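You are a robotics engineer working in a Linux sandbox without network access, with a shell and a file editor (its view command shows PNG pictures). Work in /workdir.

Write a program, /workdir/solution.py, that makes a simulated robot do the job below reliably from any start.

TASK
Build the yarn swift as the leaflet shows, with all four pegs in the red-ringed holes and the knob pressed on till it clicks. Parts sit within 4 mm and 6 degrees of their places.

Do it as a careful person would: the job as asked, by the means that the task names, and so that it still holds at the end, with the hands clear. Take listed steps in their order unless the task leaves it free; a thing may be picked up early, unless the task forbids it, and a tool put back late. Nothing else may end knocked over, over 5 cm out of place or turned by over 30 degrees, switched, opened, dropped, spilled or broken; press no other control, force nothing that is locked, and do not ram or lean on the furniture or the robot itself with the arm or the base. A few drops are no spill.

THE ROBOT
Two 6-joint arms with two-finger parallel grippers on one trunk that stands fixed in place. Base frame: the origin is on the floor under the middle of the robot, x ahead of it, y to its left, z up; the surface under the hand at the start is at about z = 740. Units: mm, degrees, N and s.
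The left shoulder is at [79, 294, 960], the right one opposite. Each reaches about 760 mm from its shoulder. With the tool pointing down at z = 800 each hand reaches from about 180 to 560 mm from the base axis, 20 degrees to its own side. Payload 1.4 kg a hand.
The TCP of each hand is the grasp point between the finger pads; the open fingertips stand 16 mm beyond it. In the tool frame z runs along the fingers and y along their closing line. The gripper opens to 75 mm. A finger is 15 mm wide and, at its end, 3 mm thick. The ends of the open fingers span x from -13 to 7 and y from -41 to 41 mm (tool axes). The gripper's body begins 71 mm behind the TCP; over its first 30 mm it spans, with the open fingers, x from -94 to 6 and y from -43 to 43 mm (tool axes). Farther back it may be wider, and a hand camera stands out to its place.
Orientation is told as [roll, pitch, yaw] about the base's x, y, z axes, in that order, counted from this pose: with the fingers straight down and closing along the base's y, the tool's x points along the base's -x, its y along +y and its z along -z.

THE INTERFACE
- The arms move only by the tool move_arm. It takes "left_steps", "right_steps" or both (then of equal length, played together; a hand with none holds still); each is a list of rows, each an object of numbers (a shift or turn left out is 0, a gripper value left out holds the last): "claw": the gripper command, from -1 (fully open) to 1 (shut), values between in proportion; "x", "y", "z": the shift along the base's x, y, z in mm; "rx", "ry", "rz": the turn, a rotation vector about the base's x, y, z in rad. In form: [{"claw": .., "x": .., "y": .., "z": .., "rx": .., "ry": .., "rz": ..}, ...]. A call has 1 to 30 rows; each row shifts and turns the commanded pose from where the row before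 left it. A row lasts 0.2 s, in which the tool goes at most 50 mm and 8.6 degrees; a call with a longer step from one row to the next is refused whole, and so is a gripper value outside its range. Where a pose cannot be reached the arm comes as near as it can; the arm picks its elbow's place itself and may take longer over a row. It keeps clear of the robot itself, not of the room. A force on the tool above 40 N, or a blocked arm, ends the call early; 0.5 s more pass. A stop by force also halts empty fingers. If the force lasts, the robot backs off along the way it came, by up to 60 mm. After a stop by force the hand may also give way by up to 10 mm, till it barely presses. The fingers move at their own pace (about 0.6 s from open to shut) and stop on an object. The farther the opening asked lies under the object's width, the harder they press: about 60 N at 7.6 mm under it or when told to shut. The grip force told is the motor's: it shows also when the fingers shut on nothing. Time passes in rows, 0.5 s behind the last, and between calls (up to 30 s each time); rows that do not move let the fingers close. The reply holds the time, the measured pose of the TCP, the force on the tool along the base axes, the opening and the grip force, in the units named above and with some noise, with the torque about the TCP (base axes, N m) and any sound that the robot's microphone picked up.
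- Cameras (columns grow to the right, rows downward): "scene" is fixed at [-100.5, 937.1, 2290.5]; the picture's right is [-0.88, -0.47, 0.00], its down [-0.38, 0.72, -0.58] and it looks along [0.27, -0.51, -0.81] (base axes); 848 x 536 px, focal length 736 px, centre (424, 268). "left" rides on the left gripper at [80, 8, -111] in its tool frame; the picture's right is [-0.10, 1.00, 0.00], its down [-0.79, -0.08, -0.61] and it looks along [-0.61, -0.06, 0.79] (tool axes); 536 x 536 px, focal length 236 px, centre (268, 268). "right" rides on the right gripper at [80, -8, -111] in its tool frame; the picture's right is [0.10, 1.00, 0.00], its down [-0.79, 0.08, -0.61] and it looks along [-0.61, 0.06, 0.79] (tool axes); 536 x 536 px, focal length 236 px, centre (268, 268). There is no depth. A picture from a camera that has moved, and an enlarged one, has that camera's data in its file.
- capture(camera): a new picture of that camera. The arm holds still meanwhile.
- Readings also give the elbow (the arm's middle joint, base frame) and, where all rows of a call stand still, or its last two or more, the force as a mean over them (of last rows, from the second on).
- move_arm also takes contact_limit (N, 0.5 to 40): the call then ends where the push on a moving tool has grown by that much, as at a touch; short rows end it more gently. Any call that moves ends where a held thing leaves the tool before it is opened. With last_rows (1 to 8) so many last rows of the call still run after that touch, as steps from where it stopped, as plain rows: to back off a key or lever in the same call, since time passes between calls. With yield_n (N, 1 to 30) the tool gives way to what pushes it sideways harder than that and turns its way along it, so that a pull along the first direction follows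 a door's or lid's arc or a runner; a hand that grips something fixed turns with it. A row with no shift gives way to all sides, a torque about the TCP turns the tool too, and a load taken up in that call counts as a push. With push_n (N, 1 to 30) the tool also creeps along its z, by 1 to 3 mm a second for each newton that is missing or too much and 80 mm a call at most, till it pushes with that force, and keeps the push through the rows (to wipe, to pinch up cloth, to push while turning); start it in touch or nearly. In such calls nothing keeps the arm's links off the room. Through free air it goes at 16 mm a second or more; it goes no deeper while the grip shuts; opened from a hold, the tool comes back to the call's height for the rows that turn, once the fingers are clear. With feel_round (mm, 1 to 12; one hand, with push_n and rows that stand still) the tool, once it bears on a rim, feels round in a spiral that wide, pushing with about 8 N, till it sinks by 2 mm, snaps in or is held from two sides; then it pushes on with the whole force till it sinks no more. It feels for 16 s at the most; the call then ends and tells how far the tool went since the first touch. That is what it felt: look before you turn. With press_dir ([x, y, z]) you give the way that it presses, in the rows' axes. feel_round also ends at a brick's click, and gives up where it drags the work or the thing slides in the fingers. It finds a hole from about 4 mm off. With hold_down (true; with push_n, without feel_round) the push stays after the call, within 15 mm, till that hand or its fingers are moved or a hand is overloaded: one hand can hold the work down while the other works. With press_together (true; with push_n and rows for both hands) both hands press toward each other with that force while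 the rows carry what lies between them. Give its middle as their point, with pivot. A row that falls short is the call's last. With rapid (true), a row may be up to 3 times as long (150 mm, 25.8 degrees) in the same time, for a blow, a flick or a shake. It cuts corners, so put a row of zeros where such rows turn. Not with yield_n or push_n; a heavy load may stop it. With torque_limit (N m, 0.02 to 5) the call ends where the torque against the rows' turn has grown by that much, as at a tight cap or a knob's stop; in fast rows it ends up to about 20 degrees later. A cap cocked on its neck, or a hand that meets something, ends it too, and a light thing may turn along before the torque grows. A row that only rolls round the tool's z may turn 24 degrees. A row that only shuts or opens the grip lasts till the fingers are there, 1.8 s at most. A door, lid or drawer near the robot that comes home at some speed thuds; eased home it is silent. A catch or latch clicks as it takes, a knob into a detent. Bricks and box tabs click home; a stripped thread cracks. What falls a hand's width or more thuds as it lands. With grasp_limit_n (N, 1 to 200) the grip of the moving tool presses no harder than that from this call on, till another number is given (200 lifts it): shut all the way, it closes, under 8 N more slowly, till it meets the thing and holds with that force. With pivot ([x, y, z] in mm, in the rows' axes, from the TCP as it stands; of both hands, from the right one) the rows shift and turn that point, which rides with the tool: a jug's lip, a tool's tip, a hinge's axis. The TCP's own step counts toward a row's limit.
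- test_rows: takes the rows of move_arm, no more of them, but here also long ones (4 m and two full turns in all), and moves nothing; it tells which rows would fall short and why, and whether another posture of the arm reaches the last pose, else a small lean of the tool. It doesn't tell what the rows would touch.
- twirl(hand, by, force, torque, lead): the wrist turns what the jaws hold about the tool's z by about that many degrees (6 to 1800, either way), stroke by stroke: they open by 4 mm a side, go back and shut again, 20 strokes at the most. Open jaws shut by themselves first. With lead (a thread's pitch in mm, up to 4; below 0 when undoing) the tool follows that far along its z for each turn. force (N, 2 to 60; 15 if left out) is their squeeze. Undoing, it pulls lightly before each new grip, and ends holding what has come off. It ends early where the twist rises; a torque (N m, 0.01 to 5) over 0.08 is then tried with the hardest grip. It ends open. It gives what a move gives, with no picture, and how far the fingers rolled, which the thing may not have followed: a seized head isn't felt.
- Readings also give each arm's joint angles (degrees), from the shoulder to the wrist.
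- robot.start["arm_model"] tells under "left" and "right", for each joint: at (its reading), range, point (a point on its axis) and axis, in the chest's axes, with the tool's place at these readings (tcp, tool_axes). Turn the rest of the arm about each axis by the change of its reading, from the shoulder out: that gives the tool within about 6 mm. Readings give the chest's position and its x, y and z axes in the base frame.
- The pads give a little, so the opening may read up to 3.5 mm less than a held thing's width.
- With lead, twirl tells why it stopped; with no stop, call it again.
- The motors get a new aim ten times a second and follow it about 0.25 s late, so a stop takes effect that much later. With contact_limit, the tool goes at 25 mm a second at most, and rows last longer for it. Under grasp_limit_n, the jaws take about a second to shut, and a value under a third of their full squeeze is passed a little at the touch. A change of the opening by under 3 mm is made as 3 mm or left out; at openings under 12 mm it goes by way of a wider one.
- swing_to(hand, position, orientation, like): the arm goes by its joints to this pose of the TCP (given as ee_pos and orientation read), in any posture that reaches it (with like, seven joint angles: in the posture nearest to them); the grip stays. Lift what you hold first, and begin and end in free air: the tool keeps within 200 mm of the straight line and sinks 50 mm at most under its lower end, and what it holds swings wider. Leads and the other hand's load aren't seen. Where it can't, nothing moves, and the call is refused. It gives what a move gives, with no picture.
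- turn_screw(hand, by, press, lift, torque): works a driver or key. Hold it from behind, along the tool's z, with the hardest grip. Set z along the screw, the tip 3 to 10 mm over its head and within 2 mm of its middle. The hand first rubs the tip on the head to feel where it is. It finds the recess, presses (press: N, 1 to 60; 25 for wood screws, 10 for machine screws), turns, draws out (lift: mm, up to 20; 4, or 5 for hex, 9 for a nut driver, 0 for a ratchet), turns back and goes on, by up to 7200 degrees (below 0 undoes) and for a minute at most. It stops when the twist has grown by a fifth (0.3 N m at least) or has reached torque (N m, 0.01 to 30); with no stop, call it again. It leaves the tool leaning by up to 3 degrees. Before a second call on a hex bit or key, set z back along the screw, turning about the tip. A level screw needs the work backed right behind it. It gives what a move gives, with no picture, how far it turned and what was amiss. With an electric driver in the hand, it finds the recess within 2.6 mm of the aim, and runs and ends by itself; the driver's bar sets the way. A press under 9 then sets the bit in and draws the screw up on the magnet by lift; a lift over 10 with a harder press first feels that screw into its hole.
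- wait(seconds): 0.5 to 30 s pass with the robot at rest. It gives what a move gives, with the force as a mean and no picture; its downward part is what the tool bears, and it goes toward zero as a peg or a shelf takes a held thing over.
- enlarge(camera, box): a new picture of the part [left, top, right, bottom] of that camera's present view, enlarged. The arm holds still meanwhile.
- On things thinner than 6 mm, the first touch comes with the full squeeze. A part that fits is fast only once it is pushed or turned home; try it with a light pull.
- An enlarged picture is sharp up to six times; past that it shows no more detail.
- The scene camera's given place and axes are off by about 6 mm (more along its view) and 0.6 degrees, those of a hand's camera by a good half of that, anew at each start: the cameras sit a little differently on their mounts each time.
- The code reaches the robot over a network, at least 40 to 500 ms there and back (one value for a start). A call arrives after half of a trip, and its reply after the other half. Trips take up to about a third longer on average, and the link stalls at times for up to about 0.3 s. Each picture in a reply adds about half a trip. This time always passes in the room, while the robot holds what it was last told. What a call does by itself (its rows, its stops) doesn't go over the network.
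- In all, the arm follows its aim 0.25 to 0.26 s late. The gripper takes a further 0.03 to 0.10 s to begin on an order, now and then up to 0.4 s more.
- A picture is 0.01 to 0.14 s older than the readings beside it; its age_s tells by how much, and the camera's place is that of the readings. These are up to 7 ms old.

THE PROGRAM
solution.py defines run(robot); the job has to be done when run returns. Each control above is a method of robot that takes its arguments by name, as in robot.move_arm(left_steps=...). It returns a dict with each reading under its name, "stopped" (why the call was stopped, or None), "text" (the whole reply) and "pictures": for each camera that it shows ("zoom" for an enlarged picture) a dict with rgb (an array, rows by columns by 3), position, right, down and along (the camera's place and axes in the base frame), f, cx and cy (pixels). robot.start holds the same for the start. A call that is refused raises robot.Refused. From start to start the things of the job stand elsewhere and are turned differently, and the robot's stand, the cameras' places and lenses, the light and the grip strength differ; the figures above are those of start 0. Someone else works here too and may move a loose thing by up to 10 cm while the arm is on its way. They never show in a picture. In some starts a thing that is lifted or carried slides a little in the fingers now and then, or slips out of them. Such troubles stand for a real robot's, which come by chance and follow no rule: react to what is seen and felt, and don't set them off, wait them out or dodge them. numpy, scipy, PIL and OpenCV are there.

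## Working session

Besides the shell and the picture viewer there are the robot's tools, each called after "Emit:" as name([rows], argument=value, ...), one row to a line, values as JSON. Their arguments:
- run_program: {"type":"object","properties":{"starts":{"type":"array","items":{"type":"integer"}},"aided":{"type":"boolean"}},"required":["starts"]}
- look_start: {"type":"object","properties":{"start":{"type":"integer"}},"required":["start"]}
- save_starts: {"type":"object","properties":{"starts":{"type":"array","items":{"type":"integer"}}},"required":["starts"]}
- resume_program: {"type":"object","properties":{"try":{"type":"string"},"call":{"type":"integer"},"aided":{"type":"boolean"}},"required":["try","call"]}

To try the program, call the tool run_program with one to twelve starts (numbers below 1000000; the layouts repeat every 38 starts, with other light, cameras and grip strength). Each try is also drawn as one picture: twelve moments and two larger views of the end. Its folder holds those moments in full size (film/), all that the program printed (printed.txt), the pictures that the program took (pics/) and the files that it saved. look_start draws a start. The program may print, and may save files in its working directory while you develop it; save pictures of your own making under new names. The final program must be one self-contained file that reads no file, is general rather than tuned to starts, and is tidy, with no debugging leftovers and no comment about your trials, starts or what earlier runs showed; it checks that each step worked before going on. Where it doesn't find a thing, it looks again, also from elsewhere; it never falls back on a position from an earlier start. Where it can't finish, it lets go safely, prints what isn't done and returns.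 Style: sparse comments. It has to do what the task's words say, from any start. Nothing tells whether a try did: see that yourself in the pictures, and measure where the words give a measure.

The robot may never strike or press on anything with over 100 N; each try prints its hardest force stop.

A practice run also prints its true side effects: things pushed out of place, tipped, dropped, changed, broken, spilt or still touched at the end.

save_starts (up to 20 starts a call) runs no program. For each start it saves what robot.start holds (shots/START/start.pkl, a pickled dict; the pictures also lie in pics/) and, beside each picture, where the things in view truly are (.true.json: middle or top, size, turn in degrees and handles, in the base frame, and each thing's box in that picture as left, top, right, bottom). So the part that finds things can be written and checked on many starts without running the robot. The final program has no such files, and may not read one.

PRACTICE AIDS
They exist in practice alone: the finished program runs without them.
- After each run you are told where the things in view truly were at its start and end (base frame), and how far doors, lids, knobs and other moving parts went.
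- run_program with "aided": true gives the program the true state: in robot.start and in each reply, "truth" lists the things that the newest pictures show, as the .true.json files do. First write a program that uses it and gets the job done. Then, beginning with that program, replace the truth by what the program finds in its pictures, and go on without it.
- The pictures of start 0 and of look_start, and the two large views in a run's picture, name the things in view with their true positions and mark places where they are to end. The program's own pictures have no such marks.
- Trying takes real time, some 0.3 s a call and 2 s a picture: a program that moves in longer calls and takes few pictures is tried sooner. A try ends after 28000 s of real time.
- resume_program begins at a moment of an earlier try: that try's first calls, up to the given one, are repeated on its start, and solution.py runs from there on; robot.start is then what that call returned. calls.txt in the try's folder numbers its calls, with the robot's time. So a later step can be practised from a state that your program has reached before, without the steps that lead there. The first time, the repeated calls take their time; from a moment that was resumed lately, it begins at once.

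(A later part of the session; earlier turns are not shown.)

```bash
cd /workdir && ./build.sh ex8.py && wc -l src/*.py solution.py && cat build.sh && cat ex8.py
```

```text
2091 solution.py
    93 src/10_geom.py
   159 src/20_kin.py
   120 src/30_grid.py
   194 src/40_shapes.py
   107 src/45_find.py
   274 src/50_arm.py
   340 src/60_plan.py
   244 src/70_hands.py
   304 src/80_fit.py
   195 src/85_job.py
     8 src/90_run.py
  2091 solution.py
  4129 total
#!/bin/bash
# build.sh [experiment file]
cd /workdir
if [ -n "$1" ]; then cat src/[0-8]*.py dev_rec.py $1 > solution.py; else cat src/*.py > solution.py; fi
python -c "import ast;ast.parse(open('solution.py').read())" && wc -l solution.py


def run(robot):
    robot = Recorder(robot)
    job = robot.job = Builder(robot)
    try:
        if job.build():
            print('The swift is built.')
        else:
            job.give_up()
    except Exception:
        print(traceback.format_exc()[-900:])
    finally:
        print('calls', len(robot.log), 'time', robot.log[-1][2].get('time'), 'cpu %.0f' % time.process_time())
        robot.save()
```

```bash
cd /workdir && cat src/20_kin.py src/50_arm.py
```

```text
JOINTS = [0, 1, 3, 4, 5, 6]
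LEAST_BEND = 16 * DEG


class Chain:
    """An arm's nominal kinematics in the base frame."""

    def __init__(self, start, hand):
        m = start['arm_model'][hand]
        chest = np.array(start['chest position'])
        self.zero = np.array(m['at'])[JOINTS] * DEG
        self.low, self.high = np.array(m['range'])[JOINTS].T * DEG
        self.point = np.array(m['point'])[JOINTS] + chest
        self.axis = unit(np.array(m['axis'])[JOINTS])
        self.tool = pose(orthonormal(np.array(m['tool_axes']).T), np.array(m['tcp']) + chest)
        M, axes, P = self.frames(np.array([0, 0, 0, 0, np.pi / 2, 0]))
        wrist = P[4] + axes[4] * ((P[5] - P[4]) @ axes[4])
        self.wrist = apply(inv(M), wrist)
        self.links = np.diff([P[0] * [1, 1, 0], P[1], P[2], P[3], wrist], axis=0) @ [1, 0, 1j]
        self.mirror = -np.sign(self.axis[0, 2])
        self.straight = np.angle(self.links[2] / self.links[1])
        self.least = np.maximum(self.low, np.where(np.arange(6) == 2, self.straight + LEAST_BEND, -9))

    def within(self, q, margin):
        return np.clip(q, self.least + margin * DEG, self.high - margin * DEG)

    def slack(self, q):
        """Degrees that are left before the arm is too nearly stretched, or the wrist too bent, to move smoothly."""
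        return np.minimum((q[..., 2] - self.straight) / DEG - 23, (self.high[3] - q[..., 3]) / DEG - 3)

    def frames(self, q):
        R = rot(self.axis * (q - self.zero)[..., None])
        steps = pose(R, self.point - np.einsum('...ij,...j->...i', R, self.point))
        M = steps[..., 0, :, :]
        links = [M]
        for j in range(1, 6):
            M = M @ steps[..., j, :, :]
            links.append(M)
        links = np.stack(links, -3)
        axes = np.einsum('...ij,...j->...i', links[..., :3, :3], self.axis)
        points = np.einsum('...ij,...j->...i', links[..., :3, :3], self.point) + links[..., :3, 3]
        return M @ self.tool, axes, points

    def fk(self, q):
        return self.frames(q)[0]

    def jacobian(self, q):
        M, axes, points = self.frames(q)
        return M, np.swapaxes(np.concatenate([np.cross(axes, M[..., None, :3, 3] - points), axes], -1), -1, -2)

    def ik(self, M):
        """The angles that reach pose M or come near it, and the degrees they have to spare (below 0: out of reach)."""
        x, z = M[..., :3, 0], M[..., :3, 2]
        W = M[..., :3, :3] @ self.wrist + M[..., :3, 3] - self.point[0] * [1, 1, 0]
        out = unit(W * [1, 1, 0])
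        left = np.cross(UP, out)
        roll_axis = unit(np.cross(z, left))
        pitch = np.pi - np.arctan2(roll_axis[..., 2], dot(roll_axis, out))
        shoulder, upper, fore, hand = self.links
        span = dot(W, out) + 1j * W[..., 2] - shoulder - hand * np.exp(-1j * pitch)
        c = (abs(span) ** 2 - abs(upper) ** 2 - abs(fore) ** 2) / (2 * abs(upper * fore))
        elbow = self.straight + np.arccos(np.clip(c, -1, np.cos(LEAST_BEND)))
        lift = np.angle((upper + fore * np.exp(-1j * elbow)) / span)
        q = np.stack([-self.mirror * np.arctan2(out[..., 1], out[..., 0]), lift, elbow, pitch - lift - elbow,
                      np.arccos(np.clip(-self.mirror * dot(z, left), -1, 1)),
                      self.mirror * np.arctan2(dot(x, np.cross(z, roll_axis)), -dot(x, roll_axis))], -1)
        spare = np.minimum(np.minimum(q - self.low, self.high - q).min(-1) / DEG, (np.cos(LEAST_BEND) - c) * 100)
        return q, spare

    def gravity(self, q):
        M, axes, P = self.frames(q)
        hand = M[..., :3, 3] + M[..., :3, :3] @ np.array([-40., 0, -105])
        masses = ((2, (P[..., 1, :] + P[..., 2, :]) / 2, 1.2), (3, (P[..., 2, :] + P[..., 3, :]) / 2, 1.),
                  (4, (P[..., 3, :] + P[..., 4, :]) / 2, .45), (5, P[..., 5, :], .4), (6, hand, .8))
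        torque = np.zeros(q.shape)
        for n, x, kg in masses:
            torque[..., :n] -= (axes * np.cross(x[..., None, :] - P, UP)).sum(-1)[..., :n] * kg * 9.81e-3
        return torque


def nominal_mount(hand):
    s = 1 if hand == 'left' else -1
    axes = [[-.0978 * s, .9952, 0], [-.7869, -.0774 * s, -.6123], [-.6093, -.0599 * s, .7906]]
    return pose(orthonormal(np.array(axes).T), (80, 8 * s, -111))


class Calibration:
    """Learns from the hand cameras where the board lies and how the links differ from the motors' readings."""
    # per arm: joint offsets, camera turn and shift, flex under weight, play by direction, play by weight
    MEAN = np.r_[np.zeros(12), 0, .05, .03, .3, 0, 0, -.12, -.04, 0, -.04, -.08, -.04, 0, 0, 0, .13, .2, 0]
    SPREAD = np.r_[1.2, 1, 1, 3, 2, 3, [.4] * 3, 3, 3, 5, .01, .05, .08, .3, .5, .01, [.05] * 6, .01, .05, .05, .1, .15, .05]

    def __init__(self, chains, board):
        self.chains, self.guess = chains, board
        self.mean = np.r_[np.zeros(6), self.MEAN, self.MEAN]
        self.spread = np.r_[25, 25, 4, .3, .5, 2, self.SPREAD, self.SPREAD]
        self.x = self.mean.copy()
        self.views = {h: [] for h in HANDS}

    def own(self, hand):
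        first = 6 + 30 * HANDS.index(hand)
        return np.arange(first, first + 30)

    def board(self, x=None):
        x = self.x if x is None else x
        return self.guess @ pose(rot(x[..., 3:6] * DEG), x[..., :3])

    def bend(self, hand, torque, way, x=None):
        a = (self.x if x is None else x)[..., self.own(hand)]
        return (a[..., :6] + a[..., 12:18] * torque + a[..., 18:24] * way + a[..., 24:] * np.tanh(torque / .1)) * DEG

    def mount(self, hand, x=None):
        a = (self.x if x is None else x)[..., self.own(hand)]
        return nominal_mount(hand) @ pose(rot(a[..., 6:9] * DEG), a[..., 9:12])

    def camera(self, hand, q, way, torque=None, x=None):
        chain = self.chains[hand]
        torque = chain.gravity(q) if torque is None else torque
        return inv(self.board(x)) @ chain.fk(q + self.bend(hand, torque, way, x)) @ self.mount(hand, x)

    def motors(self, hand, camera, way):
        chain = self.chains[hand]
        link, spare = chain.ik(self.board() @ camera @ inv(self.mount(hand)))
        q = link - self.bend(hand, chain.gravity(link), way)
        return q, np.minimum(spare, np.minimum(q - chain.low, chain.high - q).min(-1) / DEG)

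    def recentre(self, hand, middle):
        """Takes this point of the grid, as the hand has seen it so far, for the origin."""
        self.views[hand] = [(q, way, torque, shifted(C, -middle), L) for q, way, torque, C, L in self.views[hand]]
        if not all(self.views.values()):
            self.guess, self.x[:6] = self.board() @ flat(*middle), 0
        self.solve(8)

    def learn(self, hand, q, way, C, info):
        noise = inv(info) + np.diag(np.r_[.4, .4, .3, [.08 * DEG] * 3] ** 2)
        views = self.views[hand]
        views[:] = [v for v in views if np.abs(v[0] - q).max() > 2 * DEG][-45:]
        views.append((q, way.copy(), self.chains[hand].gravity(q), C, np.linalg.cholesky(inv(noise)).T))
        self.solve(3 if len(views) < 6 else 1)

    def solve(self, rounds):
        for _ in range(rounds):
            H = np.diag(self.spread ** -2.)
            g = (self.mean - self.x) / self.spread ** 2
            for h in HANDS:
                if not self.views[h]:
                    continue
                qs, ways, torques, Cs, Ls = map(np.array, zip(*self.views[h]))
                free = np.r_[np.arange(6), self.own(h)]
                xs = np.vstack([self.x, self.x + 1e-3 * np.eye(len(self.x))[free]])[:, None]
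                E = self.camera(h, qs, ways, torques, xs)
                r = np.einsum('nij,knj->kni', Ls, gap(E.reshape(-1, 4, 4), np.tile(Cs, (len(E), 1, 1))).reshape(len(E), -1, 6))
                w = 1 / np.sqrt(1 + (r[0] ** 2).sum(1, keepdims=True) / 40) if len(qs) > 5 else 1
                J = ((r[1:] - r[0]) * w).reshape(len(free), -1) / 1e-3
                H[np.ix_(free, free)] += J @ J.T
                g[free] -= J @ (r[0] * w).ravel()
            self.x = self.x + np.linalg.solve(H, g)



STICK = np.array([.35, 1.3, .85, .65, .6, .58]) * DEG
RUN_UP = np.array([0, 0, 0, 3.4, 1.7, 1.7]) * DEG
STIFFNESS = np.array([80e3, 80e3, 80e3, 10e3, 10e3, 10e3])
PLAY = .12 * DEG
FINGER = np.array([[4.9, .2, 15.7], [-6.1, -.2, 13.6], [6.1, 2.5, 15.2], [6.2, 7.5, -12.5], [6.3, 20, -42.6],
                   [-30.4, .7, -13.7]])
FINGER_EDGES = [(0, 1), (0, 2), (2, 3), (3, 4), (1, 5)]
FINGER_HULLS = [[(5, 0, 16), (-5.5, 0, 16), (5, 2.6, 16), (-5.5, 2.6, 16), (6, 8, -12), (-29, 8, -12), (6, 0, -12),
                 (-29, 0, -12)],
                [(6, 8, -12), (-29, 8, -12), (6, 0, -12), (-29, 0, -12), (6, 1, -66), (6, 27, -58), (6, 27, -71),
                 (-94, 1, -66), (-94, 27, -66), (-55, 1, -36)]]


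def on_both_fingers(points, opening):
    return np.array([np.multiply(points, [1, s, 1]) + [0, s * opening / 2, 0] for s in (1, -1)])


def picture_pose(picture):
    return pose(orthonormal(np.array([picture[k] for k in ('right', 'down', 'along')]).T), picture['position'])


def tool_pose(p, yaw=0., lean=0.):
    """Fingers down at p, turned by yaw and leaning ahead by lean."""
    return pose(rz(yaw) @ rot(np.multiply.outer(lean, [0, -DEG, 0])) @ DOWN, p)


def blend(A, B, s):
    d = gap(B, A) * np.asarray(s, float)[:, None]
    return pose(rot(d[:, 3:]) @ A[:3, :3], A[:3, 3] + d[:, :3])


class Arm:
    def __init__(self, rig, hand):
        self.rig, self.hand, self.cal, self.chain = rig, hand, rig.cal, rig.cal.chains[hand]
        self.eye = nominal_mount(hand)
        self.q, self.way = self.chain.zero, np.zeros(6)
        self.fix, self.fixed_at = np.zeros(6), self.q
        self.read(rig.robot.start)
        self.aim = self.q.copy()
        self.bias, self.stick = np.zeros(6), STICK.copy()
        self.trail, self.nudges = STICK.copy(), np.zeros(6)
        self.holds = self.grip = None

    def read(self, reply):
        h = self.hand
        R = Rotation.from_euler('xyz', reply[h + '_orientation'], degrees=True).as_matrix() @ DOWN
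        told = np.array(reply[h + '_joint angles'])[JOINTS] * DEG
        M, J = self.chain.jacobian(told)
        w = np.r_[[1 / .1] * 3, [1 / (.05 * DEG)] * 3] ** 2
        e = gap(pose(R, reply[h + '_ee_pos']), M)
        q = told + np.linalg.solve(J.T @ (J * w[:, None]) + np.eye(6) / (.04 * DEG) ** 2, J.T @ (w * e))
        self.way = np.clip(self.way + (q - self.q) / PLAY, -1, 1)
        self.q, self.opening = q, reply[h + '_opening']

    def correction(self, q):
        return self.fix * np.exp(-(np.abs(q - self.fixed_at).max(-1, keepdims=True) / (20 * DEG)) ** 2)

    def camera(self, q=None):
        q = self.q if q is None else q
        return self.cal.camera(self.hand, q + self.correction(q), self.way)

    def tool(self, q=None):
        return self.camera(q) @ inv(self.eye)

    def joints(self, M):
        """Motor angles that put the tool at M, and the degrees they have to spare."""
        q, spare = self.cal.motors(self.hand, M @ self.eye, self.way)
        return self.chain.within(q - self.correction(q), 1.5), spare

    def shoulder(self):
        return apply(inv(self.cal.board()), self.chain.point[0])

    def lever(self, point):
        """How the joints shift a point that rides with the tool, and how they turn it."""
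        board = self.cal.board()
        _, axes, points = self.chain.frames(self.q + self.cal.bend(self.hand, 0, 0))
        axes, points = axes @ board[:3, :3], apply(inv(board), points)
        return np.r_[np.cross(axes, point - points).T, axes.T]

    def send(self, aims, claw=None, **options):
        aims = self.chain.within(np.array(aims), .4)
        poses, rows = self.chain.fk(np.vstack([self.aim, aims])), []
        for d in gap(poses[1:], poses[:-1]):
            n = int(max(norm(d[:3]) / 48, norm(d[3:]) / .145)) + 1
            rows += [dict(zip(('x', 'y', 'z', 'rx', 'ry', 'rz'), (d / n).tolist()))] * n
        if claw is not None:
            rows = [dict(row, claw=float(np.clip(1 - claw / 37.5, -1, 1))) for row in rows]
        self.aim = aims[-1]
        for i in range(0, len(rows), 30):
            reply = self.rig.call('move_arm', **{self.hand + '_steps': rows[i:i + 30]}, **options)
            if reply['stopped'] or 'out of reach' in reply['text']:
                self.aim = self.q
                raise Failed(f'the {self.hand} arm stopped short: {reply["stopped"] or "out of reach"}')
        return reply

    def rest(self):
        """Takes the strain off the joints by an absolute command, since a long sum of rows drifts."""
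        self.bias = self.bias / 2
        aim = self.chain.within(self.q + self.lead(0), .4)
        M = self.chain.fk(aim)
        angles = Rotation.from_matrix(M[:3, :3] @ DOWN).as_euler('xyz', degrees=True)
        before = self.q
        try:
            self.rig.call('swing_to', hand=self.hand, position=M[:3, 3].tolist(), orientation=angles.tolist(),
                          like=np.insert(aim / DEG, 2, 0).tolist())
            self.aim = aim
        except self.rig.robot.Refused as e:
            dbg('!! refused', None, e=str(e))
            self.send([aim])
        dbg('rest', None, moved=(self.q - before) / DEG, bias=self.bias / DEG, stick=self.stick / DEG)

    def lead(self, way, q=None):
        """How far the command has to run ahead of joints that move this way, against friction and the load."""
        sag = 0
        if self.holds:
            M, axes, points = self.chain.frames(self.q if q is None else q)
            levers = (M @ self.grip)[..., None, :3, 3] - points
            sag = np.cross(axes, levers)[..., 2] * SHAPES[self.holds].weight / STIFFNESS
        return self.bias + way * self.stick + sag

    def learn(self, way, before):
        """Learns the friction from where the joints that were to slide came to rest."""
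        sign = np.round(way)
        slid = (self.q - before) * sign > .1 * DEG
        miss = np.where(slid, self.aim - self.q - self.lead(way), sign * .25 * DEG) * (sign != 0)
        self.bias = np.clip(self.bias + .35 * miss, -DEG, DEG)
        self.stick = np.clip(self.stick + .12 * miss * sign, .6 * STICK, 1.5 * STICK)

    def follow(self, qs, speed, claw=None, free=True):
        """Runs along a path of joint angles, easing in and out."""
        qs = np.vstack([self.q, qs])
        poses = self.chain.fk(qs)
        d = gap(poses[1:], poses[:-1])
        elbow = np.abs(np.diff(qs[:, 2])) / np.sin(np.minimum(qs[1:, 2] - self.chain.straight, np.pi / 2))
        run = np.r_[0, np.cumsum(np.max([norm(d[:, :3], axis=1), 300 * norm(d[:, 3:], axis=1), speed * 1.6 * elbow], 0) + 1e-6)]
        t = np.linspace(0, 1, int(1.35 * run[-1] / (speed / 5)) + 3)
        s = run[-1] * (t - .35 * np.sin(2 * np.pi * t) / (2 * np.pi))
        qs = np.stack([np.interp(s, run, column) for column in qs.T], 1)
        way, aims = np.zeros(6), []
        for k in range(1, len(qs)):
            step = qs[min(k + 1, len(qs) - 1)] - qs[max(k - 2, 0)]
            way = np.clip(way + step / (.25 * DEG), -1, 1)
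            aims.append(qs[k] + self.lead(way, qs[k]))
        self.send(aims + aims[-1:], claw)
        late = qs[-min(4, len(qs))]
        if free:
            self.learn(np.where(np.abs(qs[-1] - late) > .7 * DEG, way, 0), late)
        if run[-1] > 100:
            self.trail, self.nudges = (self.trail + self.stick) / 2, np.zeros(6)

    def eased(self, poses, slack):
        """Motor angles for the poses, with the tool leaning outward as far as it takes to keep this slack."""
        outward = unit((poses[-1, :3, 3] - self.shoulder()) * [1, 1, 0])
        leans = rot(np.outer(np.arange(0, 40, 1.5) * DEG, np.cross(outward, UP)))
        qs = self.joints(pose(leans @ poses[:, None, :3, :3], poses[:, None, :3, 3]))[0]
        return qs[np.arange(len(qs)), (self.chain.slack(qs).T >= slack).argmax(0)]

    def line(self, start, goal, slack=0.):
        n = int(norm(gap(goal, start) * [1, 1, 1, 300, 300, 300]) / 12) + 2
        first = self.chain.slack(self.joints(start)[0]) - .1
        return self.eased(blend(start, goal, np.linspace(0, 1, n)), np.minimum(first + np.arange(n) * slack / 4, slack))

    def move(self, *goals, speed=90, free=True):
        self.follow(np.concatenate([self.line(a, b)[1:] for a, b in zip((self.tool(),) + goals, goals)]), speed, None, free)

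    def slide(self, change, moving, run_up=.45, free=True):
        """Turns the chosen joints by change; small turns stick, so they are made with a run-up."""
        way, rest = np.sign(change) * moving, self.q + self.lead(0)
        back = np.where(np.abs(change) < .35 * DEG, run_up * DEG, 0) * np.abs(way)
        first = self.q - way * back + self.lead(np.where(back > 0, -way, .7 * way))
        last = np.where(moving, self.q + change + self.lead(way), rest)
        before = self.q - way * back
        self.send([first] * (1 + back.any()) + [(first + last) / 2, last, last])
        if free:
            self.learn(way, before)

    def nudge(self, change, moving):
        """Turns wrist joints by a little, always from the same side so that they come to rest alike."""
        rest, goal = self.q + self.lead(0), self.q + change
        last = rest + change + self.trail
        run_up = RUN_UP * self.rig.random.uniform(.85, 1.3, 6)
        self.send([np.where(moving, last - run_up * back, rest) for back in (1, 1, .5, 0, 0, .3)])
        self.bias = np.clip(self.bias - np.where(moving, 0, self.q - goal + change), -DEG, DEG)
        self.nudges += moving
        self.trail += moving * np.clip(goal - self.q, -.5 * DEG, .5 * DEG) / (.3 + np.clip(self.nudges, 1, 3))

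    def strain(self, point, force):
        """How far the command has to run ahead of the joints to push with this force at the point."""
        return force @ self.lever(point)[:3] / STIFFNESS

    def rub(self, M, point, way, distance, force):
        """Bears towards the tool pose M and meanwhile pushes the point along way, to overcome force and go on by distance."""
        bearing, push = self.joints(M)[0], self.strain(point, way)
        push *= force + distance / (way @ self.lever(point)[:3] @ push)
        on = np.clip((bearing - self.q + push * [0, 0, 0, 1, 1, 0]) / (.25 * DEG), -1, 1)
        ramp = np.r_[0, 0, np.linspace(.15, 1, 9), 1, 1]
        self.send([bearing + push * s + self.lead(on) for s in ramp])

    def relax(self):
        self.send(np.linspace(self.aim, self.q + self.lead(0), 4)[1:])

    def settle(self, M, within=1.5, tries=3):
        """Brings all joints near their angles for M."""
        for _ in range(tries):
            change = self.joints(M)[0] - self.q
            moving = np.abs(change) * np.maximum(norm(self.lever(M[:3, 3])[:3], axis=0), 170) > within
            if not moving.any():
                break
            self.slide(change, moving)

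    def claw(self, opening):
        return self.send([self.aim], opening)

    def screens(self, camera):
        T = camera @ inv(self.eye)
        solids = [hull(P) for points in FINGER_HULLS for P in on_both_fingers(points, self.opening)]
        return [placed(solid, T) for solid in solids + [box((-96, -48, -250), (12, 48, -68))]]

    def held(self):
        return self.tool() @ self.grip

    def look(self, at=None, span=None):
        """A picture, enlarged to span mm round the point at, and placed by the board's grid."""
        view = self.rig.picture(self.hand, self.camera(), at, span)
        placed_view, first = view, len(self.cal.views[self.hand]) < 3
        if not view.locate(first) and at is not None:
            placed_view = self.rig.picture(self.hand, self.camera())
            placed_view.locate(first)
        if placed_view.info is not None:
            view.C, view.info = placed_view.C, placed_view.info
            self.cal.learn(self.hand, self.q, self.way, view.C, view.info)
            link = self.chain.ik(self.cal.board() @ view.C @ inv(self.cal.mount(self.hand)))[0]
            self.fix = link - self.q - self.cal.bend(self.hand, self.chain.gravity(self.q), self.way)
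            self.fixed_at = self.q
        view.screens = self.screens(view.C)
        return view

    def find_fingers(self, views):
        """Measures where the camera sits on the hand, from pictures that show the fingers."""
        fingers = Shape('grey', lines=on_both_fingers(FINGER, self.opening)[:, FINGER_EDGES].reshape(-1, 2, 3))
        own = [View(view.picture, self.cal.mount(self.hand), self.hand) for view in views]
        starts = [flat(0, 0, 0)] + [flat(*d) for d in np.r_[np.eye(3), -np.eye(3)] * 4]
        best = max((fit(fingers, M, [4, 4, 5, .35, .35, .35], own, reach=4) for M in starts), key=lambda f: f.support)
        self.eye = inv(best.M) @ self.cal.mount(self.hand)
        dbg('fingers', None, support=best.support, off=best.M[:3, 3])
        for view in views:
            view.screens = self.screens(view.C)


class Rig:
    def __init__(self, robot, board):
        self.robot, self.random = robot, np.random.default_rng(0)
        self.cal = Calibration({h: Chain(robot.start, h) for h in HANDS}, board)
        self.arms = {h: Arm(self, h) for h in HANDS}

    def call(self, name, **arguments):
        reply = getattr(self.robot, name)(**arguments)
        for arm in self.arms.values():
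            if arm.hand + '_ee_pos' in reply:
                arm.read(reply)
        return reply

    def picture(self, camera, C, at=None, span=None):
        whole = View(self.robot.start['pictures'][camera], C, camera)
        rows = whole.size[1]
        half = rows if at is None else max(rows / 12, span / 2 * whole.f / max(whole.depth(np.asarray(at)), 1))
        if half > .45 * rows:
            return View(self.call('capture', camera=camera)['pictures'][camera], C, camera)
        half = np.round(half * whole.size / rows)
        mid = np.round(np.clip(whole.project(at), half, whole.size - half))
        frame = [int(b) for b in np.r_[mid - half, mid + half]]
        return View(self.call('enlarge', camera=camera, box=frame)['pictures']['zoom'], C, camera)
```

```bash
cd /workdir && cat src/60_plan.py
```

```text
STEPS = ('lower foot', 'upper foot', 'spindle', 'riser', 'ring', 'lower arm', 'upper arm') + PEGS + ('knob',)
FEET, ARMS, STANDING = STEPS[:2], STEPS[5:7], PEGS + ('spindle',)
SEATS = {'lower foot': (0, 0), 'upper foot': (0, 90), 'spindle': (4, 0), 'riser': (24, 0), 'ring': (54, 0),
         'lower arm': (62, 45), 'upper arm': (62, 135), 'knob': (82, 0)}
PEG_SEAT = 5.
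LEAFLET = pose(rot([0, 29 * DEG, 0]), (205, 0, TABLE_Z))
FINGER_BALLS = np.array([(2, 1, 13, 3), (-4, 1, 12, 3), (2, 2, 5, 4), (-9, 2, 5, 4), (1, 3, -7, 5), (-11, 3, -7, 5),
                         (-22, 3, -8, 5), (-1, 6, -24, 8), (-17, 6, -24, 8), (-34, 6, -26, 8), (-5, 9, -43, 11),
                         (-28, 8, -43, 11), (-50, 6, -45, 10), (-6, 12, -62, 13), (-34, 12, -62, 13),
                         (-60, 10, -64, 13), (-83, 8, -68, 13)], float)
HAND_BALLS = np.array([(x, y, -88, 21) for x in (-8, -44, -78) for y in (-30, 0, 30)] +
                      [(-44, 0, -130, 36), (-44, 0, -175, 40), (-44, 0, -225, 62), (88, 0, -121, 24), (40, 0, -125, 12)], float)


def hand_balls(opening):
    fingers = on_both_fingers(FINGER_BALLS[:, :3], opening).reshape(-1, 3)
    return np.r_[np.c_[fingers, np.tile(FINGER_BALLS[:, 3], 2)], HAND_BALLS]


def part_balls(name, M=np.eye(4)):
    length, width, height = SHAPES[name].size
    if not SHAPES[name].round:
        r = height / 2
        balls = [(x, y, r, r) for x in np.linspace(r - length / 2 - 2, length / 2 - r + 2, int(length / 16))
                 for y in (r - width / 2, width / 2 - r)]
    elif height > width:
        balls = [(0, 0, z, width / 2) for z in np.linspace(width / 2, height - width / 2, 8)]
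    else:
        r = min(height / 2, 8)
        balls = [(*(e[:2] * (width / 2 - r)), z, r) for e in circle(8) for z in {r, height - r}]
    balls = np.array(balls)
    return np.c_[apply(M, balls[:, :3]), balls[:, 3]]


def prism(M, low, high, radius=0.):
    """An obstacle: a box, grown sideways by radius."""
    return M @ flat(*np.add(low, high) / 2), np.subtract(high, low) / 2, radius


def part_prism(name, M):
    length, width, height = SHAPES[name].size
    if SHAPES[name].round:
        return prism(M, (0, 0, 0), (0, 0, height), width / 2)
    return prism(M, (-length / 2, -width / 2, 0), (length / 2, width / 2, height))


def clearance(poses, balls, prisms):
    X = apply(poses, balls[:, :3]).astype('f4')
    best = np.full(X.shape[:-2], 60.)
    reach = norm(balls[:, :3], axis=1).max() + balls[:, 3].max() + 60
    for M, half, radius in prisms:
        origin = np.maximum(np.abs((poses[..., :3, 3] - M[:3, 3]) @ M[:3, :3]) - half, 0)
        near = norm(origin, axis=-1) < reach + radius
        if near.any():
            d = np.abs((X[near] - M[:3, 3].astype('f4')) @ M[:3, :3].astype('f4')) - half.astype('f4')
            out = np.maximum(d, 0)
            side = np.hypot(out[..., 0], out[..., 1]) - radius
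            distance = np.hypot(np.maximum(side, 0), out[..., 2]) + np.minimum(np.maximum(side, d[..., 2]), 0)
            best[near] = np.minimum(best[near], (distance - balls[:, 3]).min(-1))
    return best


def spins(name):
    return pose(rz(np.arange(0, 360, 15 if SHAPES[name].round else 180)))


def grip_width(name):
    return 14. if name in PEGS else SHAPES[name].size[1]


def grips(name):
    """Tool poses in the part's frame, and what each costs."""
    found = []
    for lean in (0, 12, 24, 36, -12):
        T = tool_pose((0, 0, 0), 0, lean)
        if name in STANDING:
            found.append((shifted(T, UP * 65 - apply(T, (-2, 0, 5))), 0, lean))
            continue
        tip = {'ring': 1.5, 'riser': 2.5}.get(name, 3.5)
        T = shifted(T, -apply(T, (-1, 0, 10)))
        T = shifted(T, UP * (tip - apply(T, FINGER[:2])[:, 2].min()))
        for x in (0,) if SHAPES[name].round else (34, 48, 65, 85, -48, -65, -85):
            found.append((shifted(T, (x, 0, 0)), max(abs(x) - 34, 0) / 40 + 1.5 * (x < 0), lean))
    return np.array([f[0] for f in found]), np.array([f[1] + (f[2] / 25) ** 2 + (f[2] < 0) * .5 for f in found])


def rolled(name, angle):
    """A bar tipped on one long edge, as the fingers tip it when they close on it aslant."""
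    return nudged(np.eye(4), np.r_[0, 0, 0, angle * DEG, 0, 0], np.array([0, -np.sign(angle) * grip_width(name) / 2, 0]))


def askew(direction, M):
    """0 for a direction along or across a part at M, 1 for a diagonal one."""
    return np.abs(np.sin(2 * (np.arctan2(direction[..., 1], direction[..., 0]) - yaw_of(M) * DEG)))


class Plan:
    """pick: the tool's pose for taking the part; roll: by how much the part tips then."""

    def __init__(self, cost, arm, pick, roll):
        self.cost, self.arm, self.pick, self.roll = cost, arm, pick, roll


class Planner:
    """Knows where things are and chooses grips, places and routes among them."""

    def __init__(self, rig):
        self.rig, self.things, self.done = rig, {}, []

    def fixed(self):
        base = inv(self.rig.cal.board())
        shoulders = [prism(base @ flat(*arm.chain.point[0, :2]), (0, 0, 850), (0, 0, 1020), 60) for arm in self.rig.arms.values()]
        return [prism(base, (-100, -420, 795), (160, 420, 855)), prism(LEAFLET, (0, -330, 0), (200, 330, 310))] + shoulders

    def holder(self, name):
        return next((arm for arm in self.rig.arms.values() if arm.holds == name), None)

    def prisms(self, things, *without):
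        return self.fixed() + [part_prism(n, M) for n, M in things.items() if n not in without]

    def pose_costs(self, arm, name, grip, M, things, placing, margin=3.):
        """What it costs to hold the part at M by each grip, for each of its like turns."""
        poses = M @ spins(name)[:, None] @ grip
        opening = grip_width(name) + (10 if placing else 14)
        q, spare = arm.joints(poses)
        raised, left = arm.joints(shifted(poses, UP * (35 if placing else 22)))
        spare = np.minimum(spare, np.minimum(left + 2, arm.chain.slack(raised) + 3))
        lowest = apply(poses, on_both_fingers(FINGER[:2], opening).reshape(-1, 3))[..., 2].min(-1)
        ok = (spare > margin) & (lowest > min(M[2, 3], 0) + margin - 3)
        cost = np.full(ok.shape, np.inf)
        if ok.any():
            T, prisms = poses[ok], self.prisms(things, name)
            room = np.min([clearance(shifted(T, UP * h), hand_balls(opening), prisms) + h / 15 for h in (0, 15, 40, 80)], 0)
            sight = apply(T, [(-80., 0, 100)])[:, 0, :2]
            cost[ok] = np.where(room > margin - 1, (np.maximum(12 - room, 0) / 5) ** 2 + (np.maximum(14 - spare[ok], 0) / 7) ** 2 +
                                (q[ok][:, 5] / 1.6) ** 2 / 2 + np.maximum(np.abs(sight) - BOARD_HALF + 50, 0).sum(1) / 80, np.inf)
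            if placing:
                cost[ok] += (np.maximum(46 - (q[ok][:, 2] - arm.chain.straight) / DEG, 0) / 6) ** 2
            if placing and name == 'upper foot':
                cost[ok] += 7 * askew(apply(T, arm.chain.wrist[None])[:, 0] - arm.shoulder(), M)
        return poses, cost

    def bearing(self, name, things):
        """The parts of the swift that this one is stuck on or in."""
        return [n for n in self.done if things[name][2, 3] > 3 and
                clearance(things[name][None], part_balls(name), [part_prism(n, things[n])])[0] < 0]

    def plan(self, name, target=None, things=None):
        """The best way to take the part so that it can be put at target, or None."""
        things = self.things if things is None else things
        arm = self.holder(name)
        if arm and things[name] is self.things[name]:
            cost = 0 if target is None else self.pose_costs(arm, name, inv(arm.grip)[None], target, things, True, -2)[1].min()
            return Plan(cost, arm, None, 0) if np.isfinite(cost) else None
        grip, own = grips(name)
        above = np.array([shifted(things[name], UP * h) for h in (25, 50, 75)])
        over = [part_prism(n, things[n]) for n in things if n not in [name, 'block'] + self.bearing(name, things)]
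        if clearance(above, part_balls(name), over).min() < 3:
            return None
        best, onward = None, {}
        for roll in (0,) if SHAPES[name].round else (0, 9, -9, 17, -17):
            extra = abs(roll) / 3
            for arm in self.rig.arms.values() if best is None or best.cost > extra + 5 else ():
                poses, pick = self.pose_costs(arm, name, grip, things[name] @ rolled(name, roll), things, False)
                cost = own + pick.min(0) + extra
                if target is not None and np.isfinite(cost).any():
                    if arm not in onward:
                        onward[arm] = self.pose_costs(arm, name, grip, target, things, True)[1].min(0)
                    cost += onward[arm]
                k = cost.argmin()
                if cost[k] < (best.cost if best else np.inf):
                    best = Plan(cost[k], arm, poses[pick[:, k].argmin(), k], roll)
        return best

    def relay(self, peg, target, holes, things):
        """The index of the hole in which one hand can best leave the peg for the other to take it on to target, or None."""
        legs = [(self.plan(peg, M, things), self.plan(peg, target, dict(things, **{peg: M}))) for M in holes]
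        return min(((a.cost + b.cost, k) for k, (a, b) in enumerate(legs) if a and b), default=(0, None))[1]

    def layout(self, site):
        """Every part's pose in the finished swift; the pegs go from the far holes to the near ones."""
        seats = {name: site @ flat(0, 0, z, turn) for name, (z, turn) in SEATS.items()}
        holes = [seats[arm] @ flat(s * RED_HOLE, 0, PEG_SEAT) for arm in ARMS for s in (1, -1)]
        holes.sort(key=lambda M: -norm(M[:2, 3] - self.things['block'][:2, 3] + [400, 0]))
        return dict(seats, **dict(zip(PEGS, holes)))

    def in_the_way(self, site, things):
        """The loose parts that lie where the swift goes, or that it would shut in."""
        seats, found = self.layout(site), []
        for name in (n for n in STEPS[1:] if n not in self.done + list(STANDING) and things[n][2, 3] < 10 and not self.holder(n)):
            earlier = {n: seats[n] for n in STEPS[:STEPS.index(name)]}
            feet = [part_prism(n, seats[n]) for n in FEET if n in earlier]
            if clearance(things[name][None], part_balls(name), feet)[0] < 9:
                found.append(name)
            elif not self.plan(name, seats[name], dict(things, **earlier)) and self.plan(name, None, things):
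                found.append(name)
        return found

    def site_cost(self, site):
        seats, things = self.layout(site), dict(self.things)
        moved = self.in_the_way(site, things)
        cost = sum(8. if name in ARMS else 4. for name in moved)
        for name in moved:
            del things[name]
        for name in STEPS:
            if name in things and not (name == 'lower foot' and site is things[name]):
                plan = self.plan(name, seats[name], things)
                if plan:
                    cost += plan.cost + 3 * (name == 'lower foot')
                else:
                    cost += 12 if name == PEGS[0] and self.relay(name, seats[name], [seats[n] for n in PEGS[1:]], things) is not None else 60
            things[name] = seats[name]
        return cost

    def choose_site(self):
        """A place for the lower foot that both hands reach and that few parts have to make way for, and the moves to it."""
        base, here = inv(self.rig.cal.board()), self.things['lower foot']
        sites = [here] + [flat(*apply(base, (x, y, 746))[:2], 0, turn) for x in range(370, 461, 15)
                          for y in range(-120, 101, 20) for turn in range(0, 180, 5)]
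        poses = np.array(sites)
        where = (self.rig.cal.board() @ poses)[:, :2, 3]
        left, right = [norm(where - arm.chain.point[0, :2], axis=1) for arm in self.rig.arms.values()]
        cost = np.maximum(left - 460, 0) / 12 + np.maximum(right - 430, 0) / 12 + np.maximum(400 - where[:, 0], 0) / 15
        cost += np.maximum(np.abs(poses[:, 0, 3]) - 70, 0) / 8 + 2. * (np.arange(len(poses)) > 0)
        cost += 4 * askew(poses[:, :3, 3] - self.rig.arms['left'].shoulder(), poses)
        feet = np.r_[part_balls(FEET[0]), part_balls(FEET[1], flat(0, 0, 0, 90))]
        arms = np.concatenate([part_balls(n, flat(0, 0, *SEATS[n])) for n in ARMS])
        for name, M in self.things.items():
            if name in STEPS[1:2] + STEPS[3:7] + ('knob', 'block'):
                room = clearance(poses, part_balls(FEET[0]) if name == FEET[1] else feet, [part_prism(name, M)])
                cost += (room < 10) * (100 if name == 'block' else 8 if name in ARMS else 4) + np.clip(25 - room, 0, 15) / 15
        room = clearance(poses, arms, self.fixed() + [part_prism(n, self.things[n]) for n in PEGS])
        cost += np.maximum(45 - room, 0) / 10 + 100 * (room < 12)
        tried, costs = [], []
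        for k in np.argsort(cost):
            if all(norm(gap(poses[k], poses[j]) * [1, 1, 0, 0, 0, 100]) > 30 for j in tried):
                tried.append(k)
                costs.append(self.site_cost(sites[k]) + cost[k] / 2)
                while len(tried) >= 20 and min(costs) < 25 + len(tried):
                    best = np.argmin(costs)
                    try:
                        return sites[tried[best]], self.clearing(sites[tried[best]])
                    except Failed:
                        costs[best] = np.inf
            if len(tried) > 90:
                break
        raise Failed('no room for the swift')

    def clearing(self, site):
        """The moves that free the site and bring the lower foot there."""
        things, moves = dict(self.things), []
        for name in self.in_the_way(site, things):
            things[name] = self.free_spot(name, site, things)
            moves.append((name, things[name]))
        if not self.done and site is not things[FEET[0]]:
            if not self.plan(FEET[0], site, things):
                raise Failed('no hand can move the lower foot')
            moves.append((FEET[0], site))
        return moves

    def free_spot(self, name, site, things):
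        """A place on the board from which the part can go on the swift when its turn comes."""
        seats, here = self.layout(site), things[name]
        later = dict(things, **{n: seats[n] for n in STEPS[:STEPS.index(name)]})
        turns = [0] if SHAPES[name].round else yaw_of(here) + np.arange(-90, 90, 15)
        spots = np.array([flat(x, y, 0, turn) for x in range(-150, 151, 20)
                          for y in range(-440, 441, 20) for turn in turns])
        room = np.minimum(*[clearance(spots, part_balls(name), self.prisms(t, name)) for t in (things, later)])
        cost = norm(gap(spots, here) * [1, 1, 0, 0, 0, 150], axis=1) / 100 + np.maximum(40 - room, 0) / 6
        cost += np.maximum(330 - norm(spots[:, :2, 3] - site[:2, 3], axis=1), 0) / 40
        cost += np.maximum(np.abs(spots[:, 0, 3]) - 110, 0) / 20
        tried, best = [], (np.inf, None)
        for k in (k for k in np.argsort(cost) if room[k] > 14):
            if all(norm(gap(spots[k], spots[j]) * [1, 1, 0, 0, 0, 150]) > 35 for j in tried):
                tried.append(k)
                onward = self.plan(name, seats[name], dict(later, **{name: spots[k]}))
                there = onward and self.plan(name, spots[k], things)
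                if there and cost[k] + onward.cost + there.cost < best[0]:
                    best = cost[k] + onward.cost + there.cost, spots[k]
            if len(tried) >= (12 if best[1] is not None else 60):
                break
        if best[1] is None:
            raise Failed(f'no free place for the {name}')
        return best[1]

    def plan_swing(self, turn):
        """The arm, the swift's arm and the grip on it for swinging the arms by turn."""
        best = (np.inf, None)
        grips = np.array([shifted(tool_pose((x, 0, 16), 0, lean), UP * abs(lean) / 12) for lean in (0, 12, 24, -12)
                          for x in (-205, -110, -85, 85, 110, 205)])
        swung = {n: flat(*self.things['spindle'][:2, 3], 0, turn) @ shifted(M, -self.things['spindle'][:3, 3] * [1, 1, 0])
                 for n, M in self.things.items() if n in ARMS + PEGS}
        for arm in self.rig.arms.values():
            for name in ARMS:
                cost = sum(self.pose_costs(arm, name, grips, things[name], things, False)[1]
                           for things in (self.things, dict(self.things, **swung))) + 200 / np.abs(grips[:, 0, 3])
                i, k = np.unravel_index(cost.argmin(), cost.shape)
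                if cost[i, k] < best[0]:
                    best = cost[i, k], (arm, name, spins(name)[i] @ grips[k])
        if best[1] is None:
            raise Failed('no hand can swing the arms')
        return best[1]

    def route(self, arm, goal, opening=None):
        """Joint paths up, over and down to the tool pose goal that keep clear of everything."""
        balls, start, goal = hand_balls(max(arm.opening, opening or 0)), arm.tool(), arm.tool(arm.eased(goal[None], 2)[0])
        if arm.holds:
            balls = np.r_[balls, part_balls(arm.holds, arm.grip)]
        other = next(a for a in self.rig.arms.values() if a is not arm)
        prisms = self.prisms(self.things, arm.holds) + [prism(other.tool(), (-100, -60, -290), (110, 60, 16)),
                                                        prism(flat(0, 0), (-900, -900, -50), (900, 900, 0))]
        low = [(apply(T, balls[:, :3])[:, 2] - balls[:, 3]).min() for T in (start, goal)]
        random, best = self.rig.random, (np.inf, None)
        for detours in (0, 6, 40):
            for level in (0, 35, 55, 85, 115, 145, 175, 205):
                up, down = [arm.line(T, shifted(T, UP * max(level - z, 0)), 8) for T, z in zip((start, goal), low)]
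                rooms = [clearance(arm.tool(qs), balls, prisms) for qs in (up, down)]
                if any(room[1:].min() < min(1, room[0] - 1) for room in rooms):
                    continue
                for _ in range(max(detours, 1)):
                    a, b = up[-1], down[-1]
                    via = a + (b - a) * .5
                    if detours:
                        middle = arm.tool(a + (b - a) * random.uniform())
                        via = arm.eased(nudged(middle, random.normal(size=6) * [60, 60, 30, 0, 0, .4])[None], 8)[0]
                    over = np.concatenate([np.linspace(p, q, int(np.abs(q - p).max() / (2.5 * DEG)) + 2)
                                           for p, q in ((a, via), (via, b))])
                    tools = arm.tool(over)
                    room = clearance(tools, balls, prisms).min()
                    cost = norm(np.diff(tools[:, :3, 3], axis=0), axis=1).sum() + 12 * (len(up) + len(down)) + level / 4
                    cost += 40 * max(24 - room, 0)
                    if room > 7 and cost < best[0]:
                        best = cost, (up, over, down[::-1]), room
            if best[1] is not None and best[2] > 16:
                break
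        if best[1] is None:
            raise Failed(f'no clear way for the {arm.hand} arm')
        return best[1]
```

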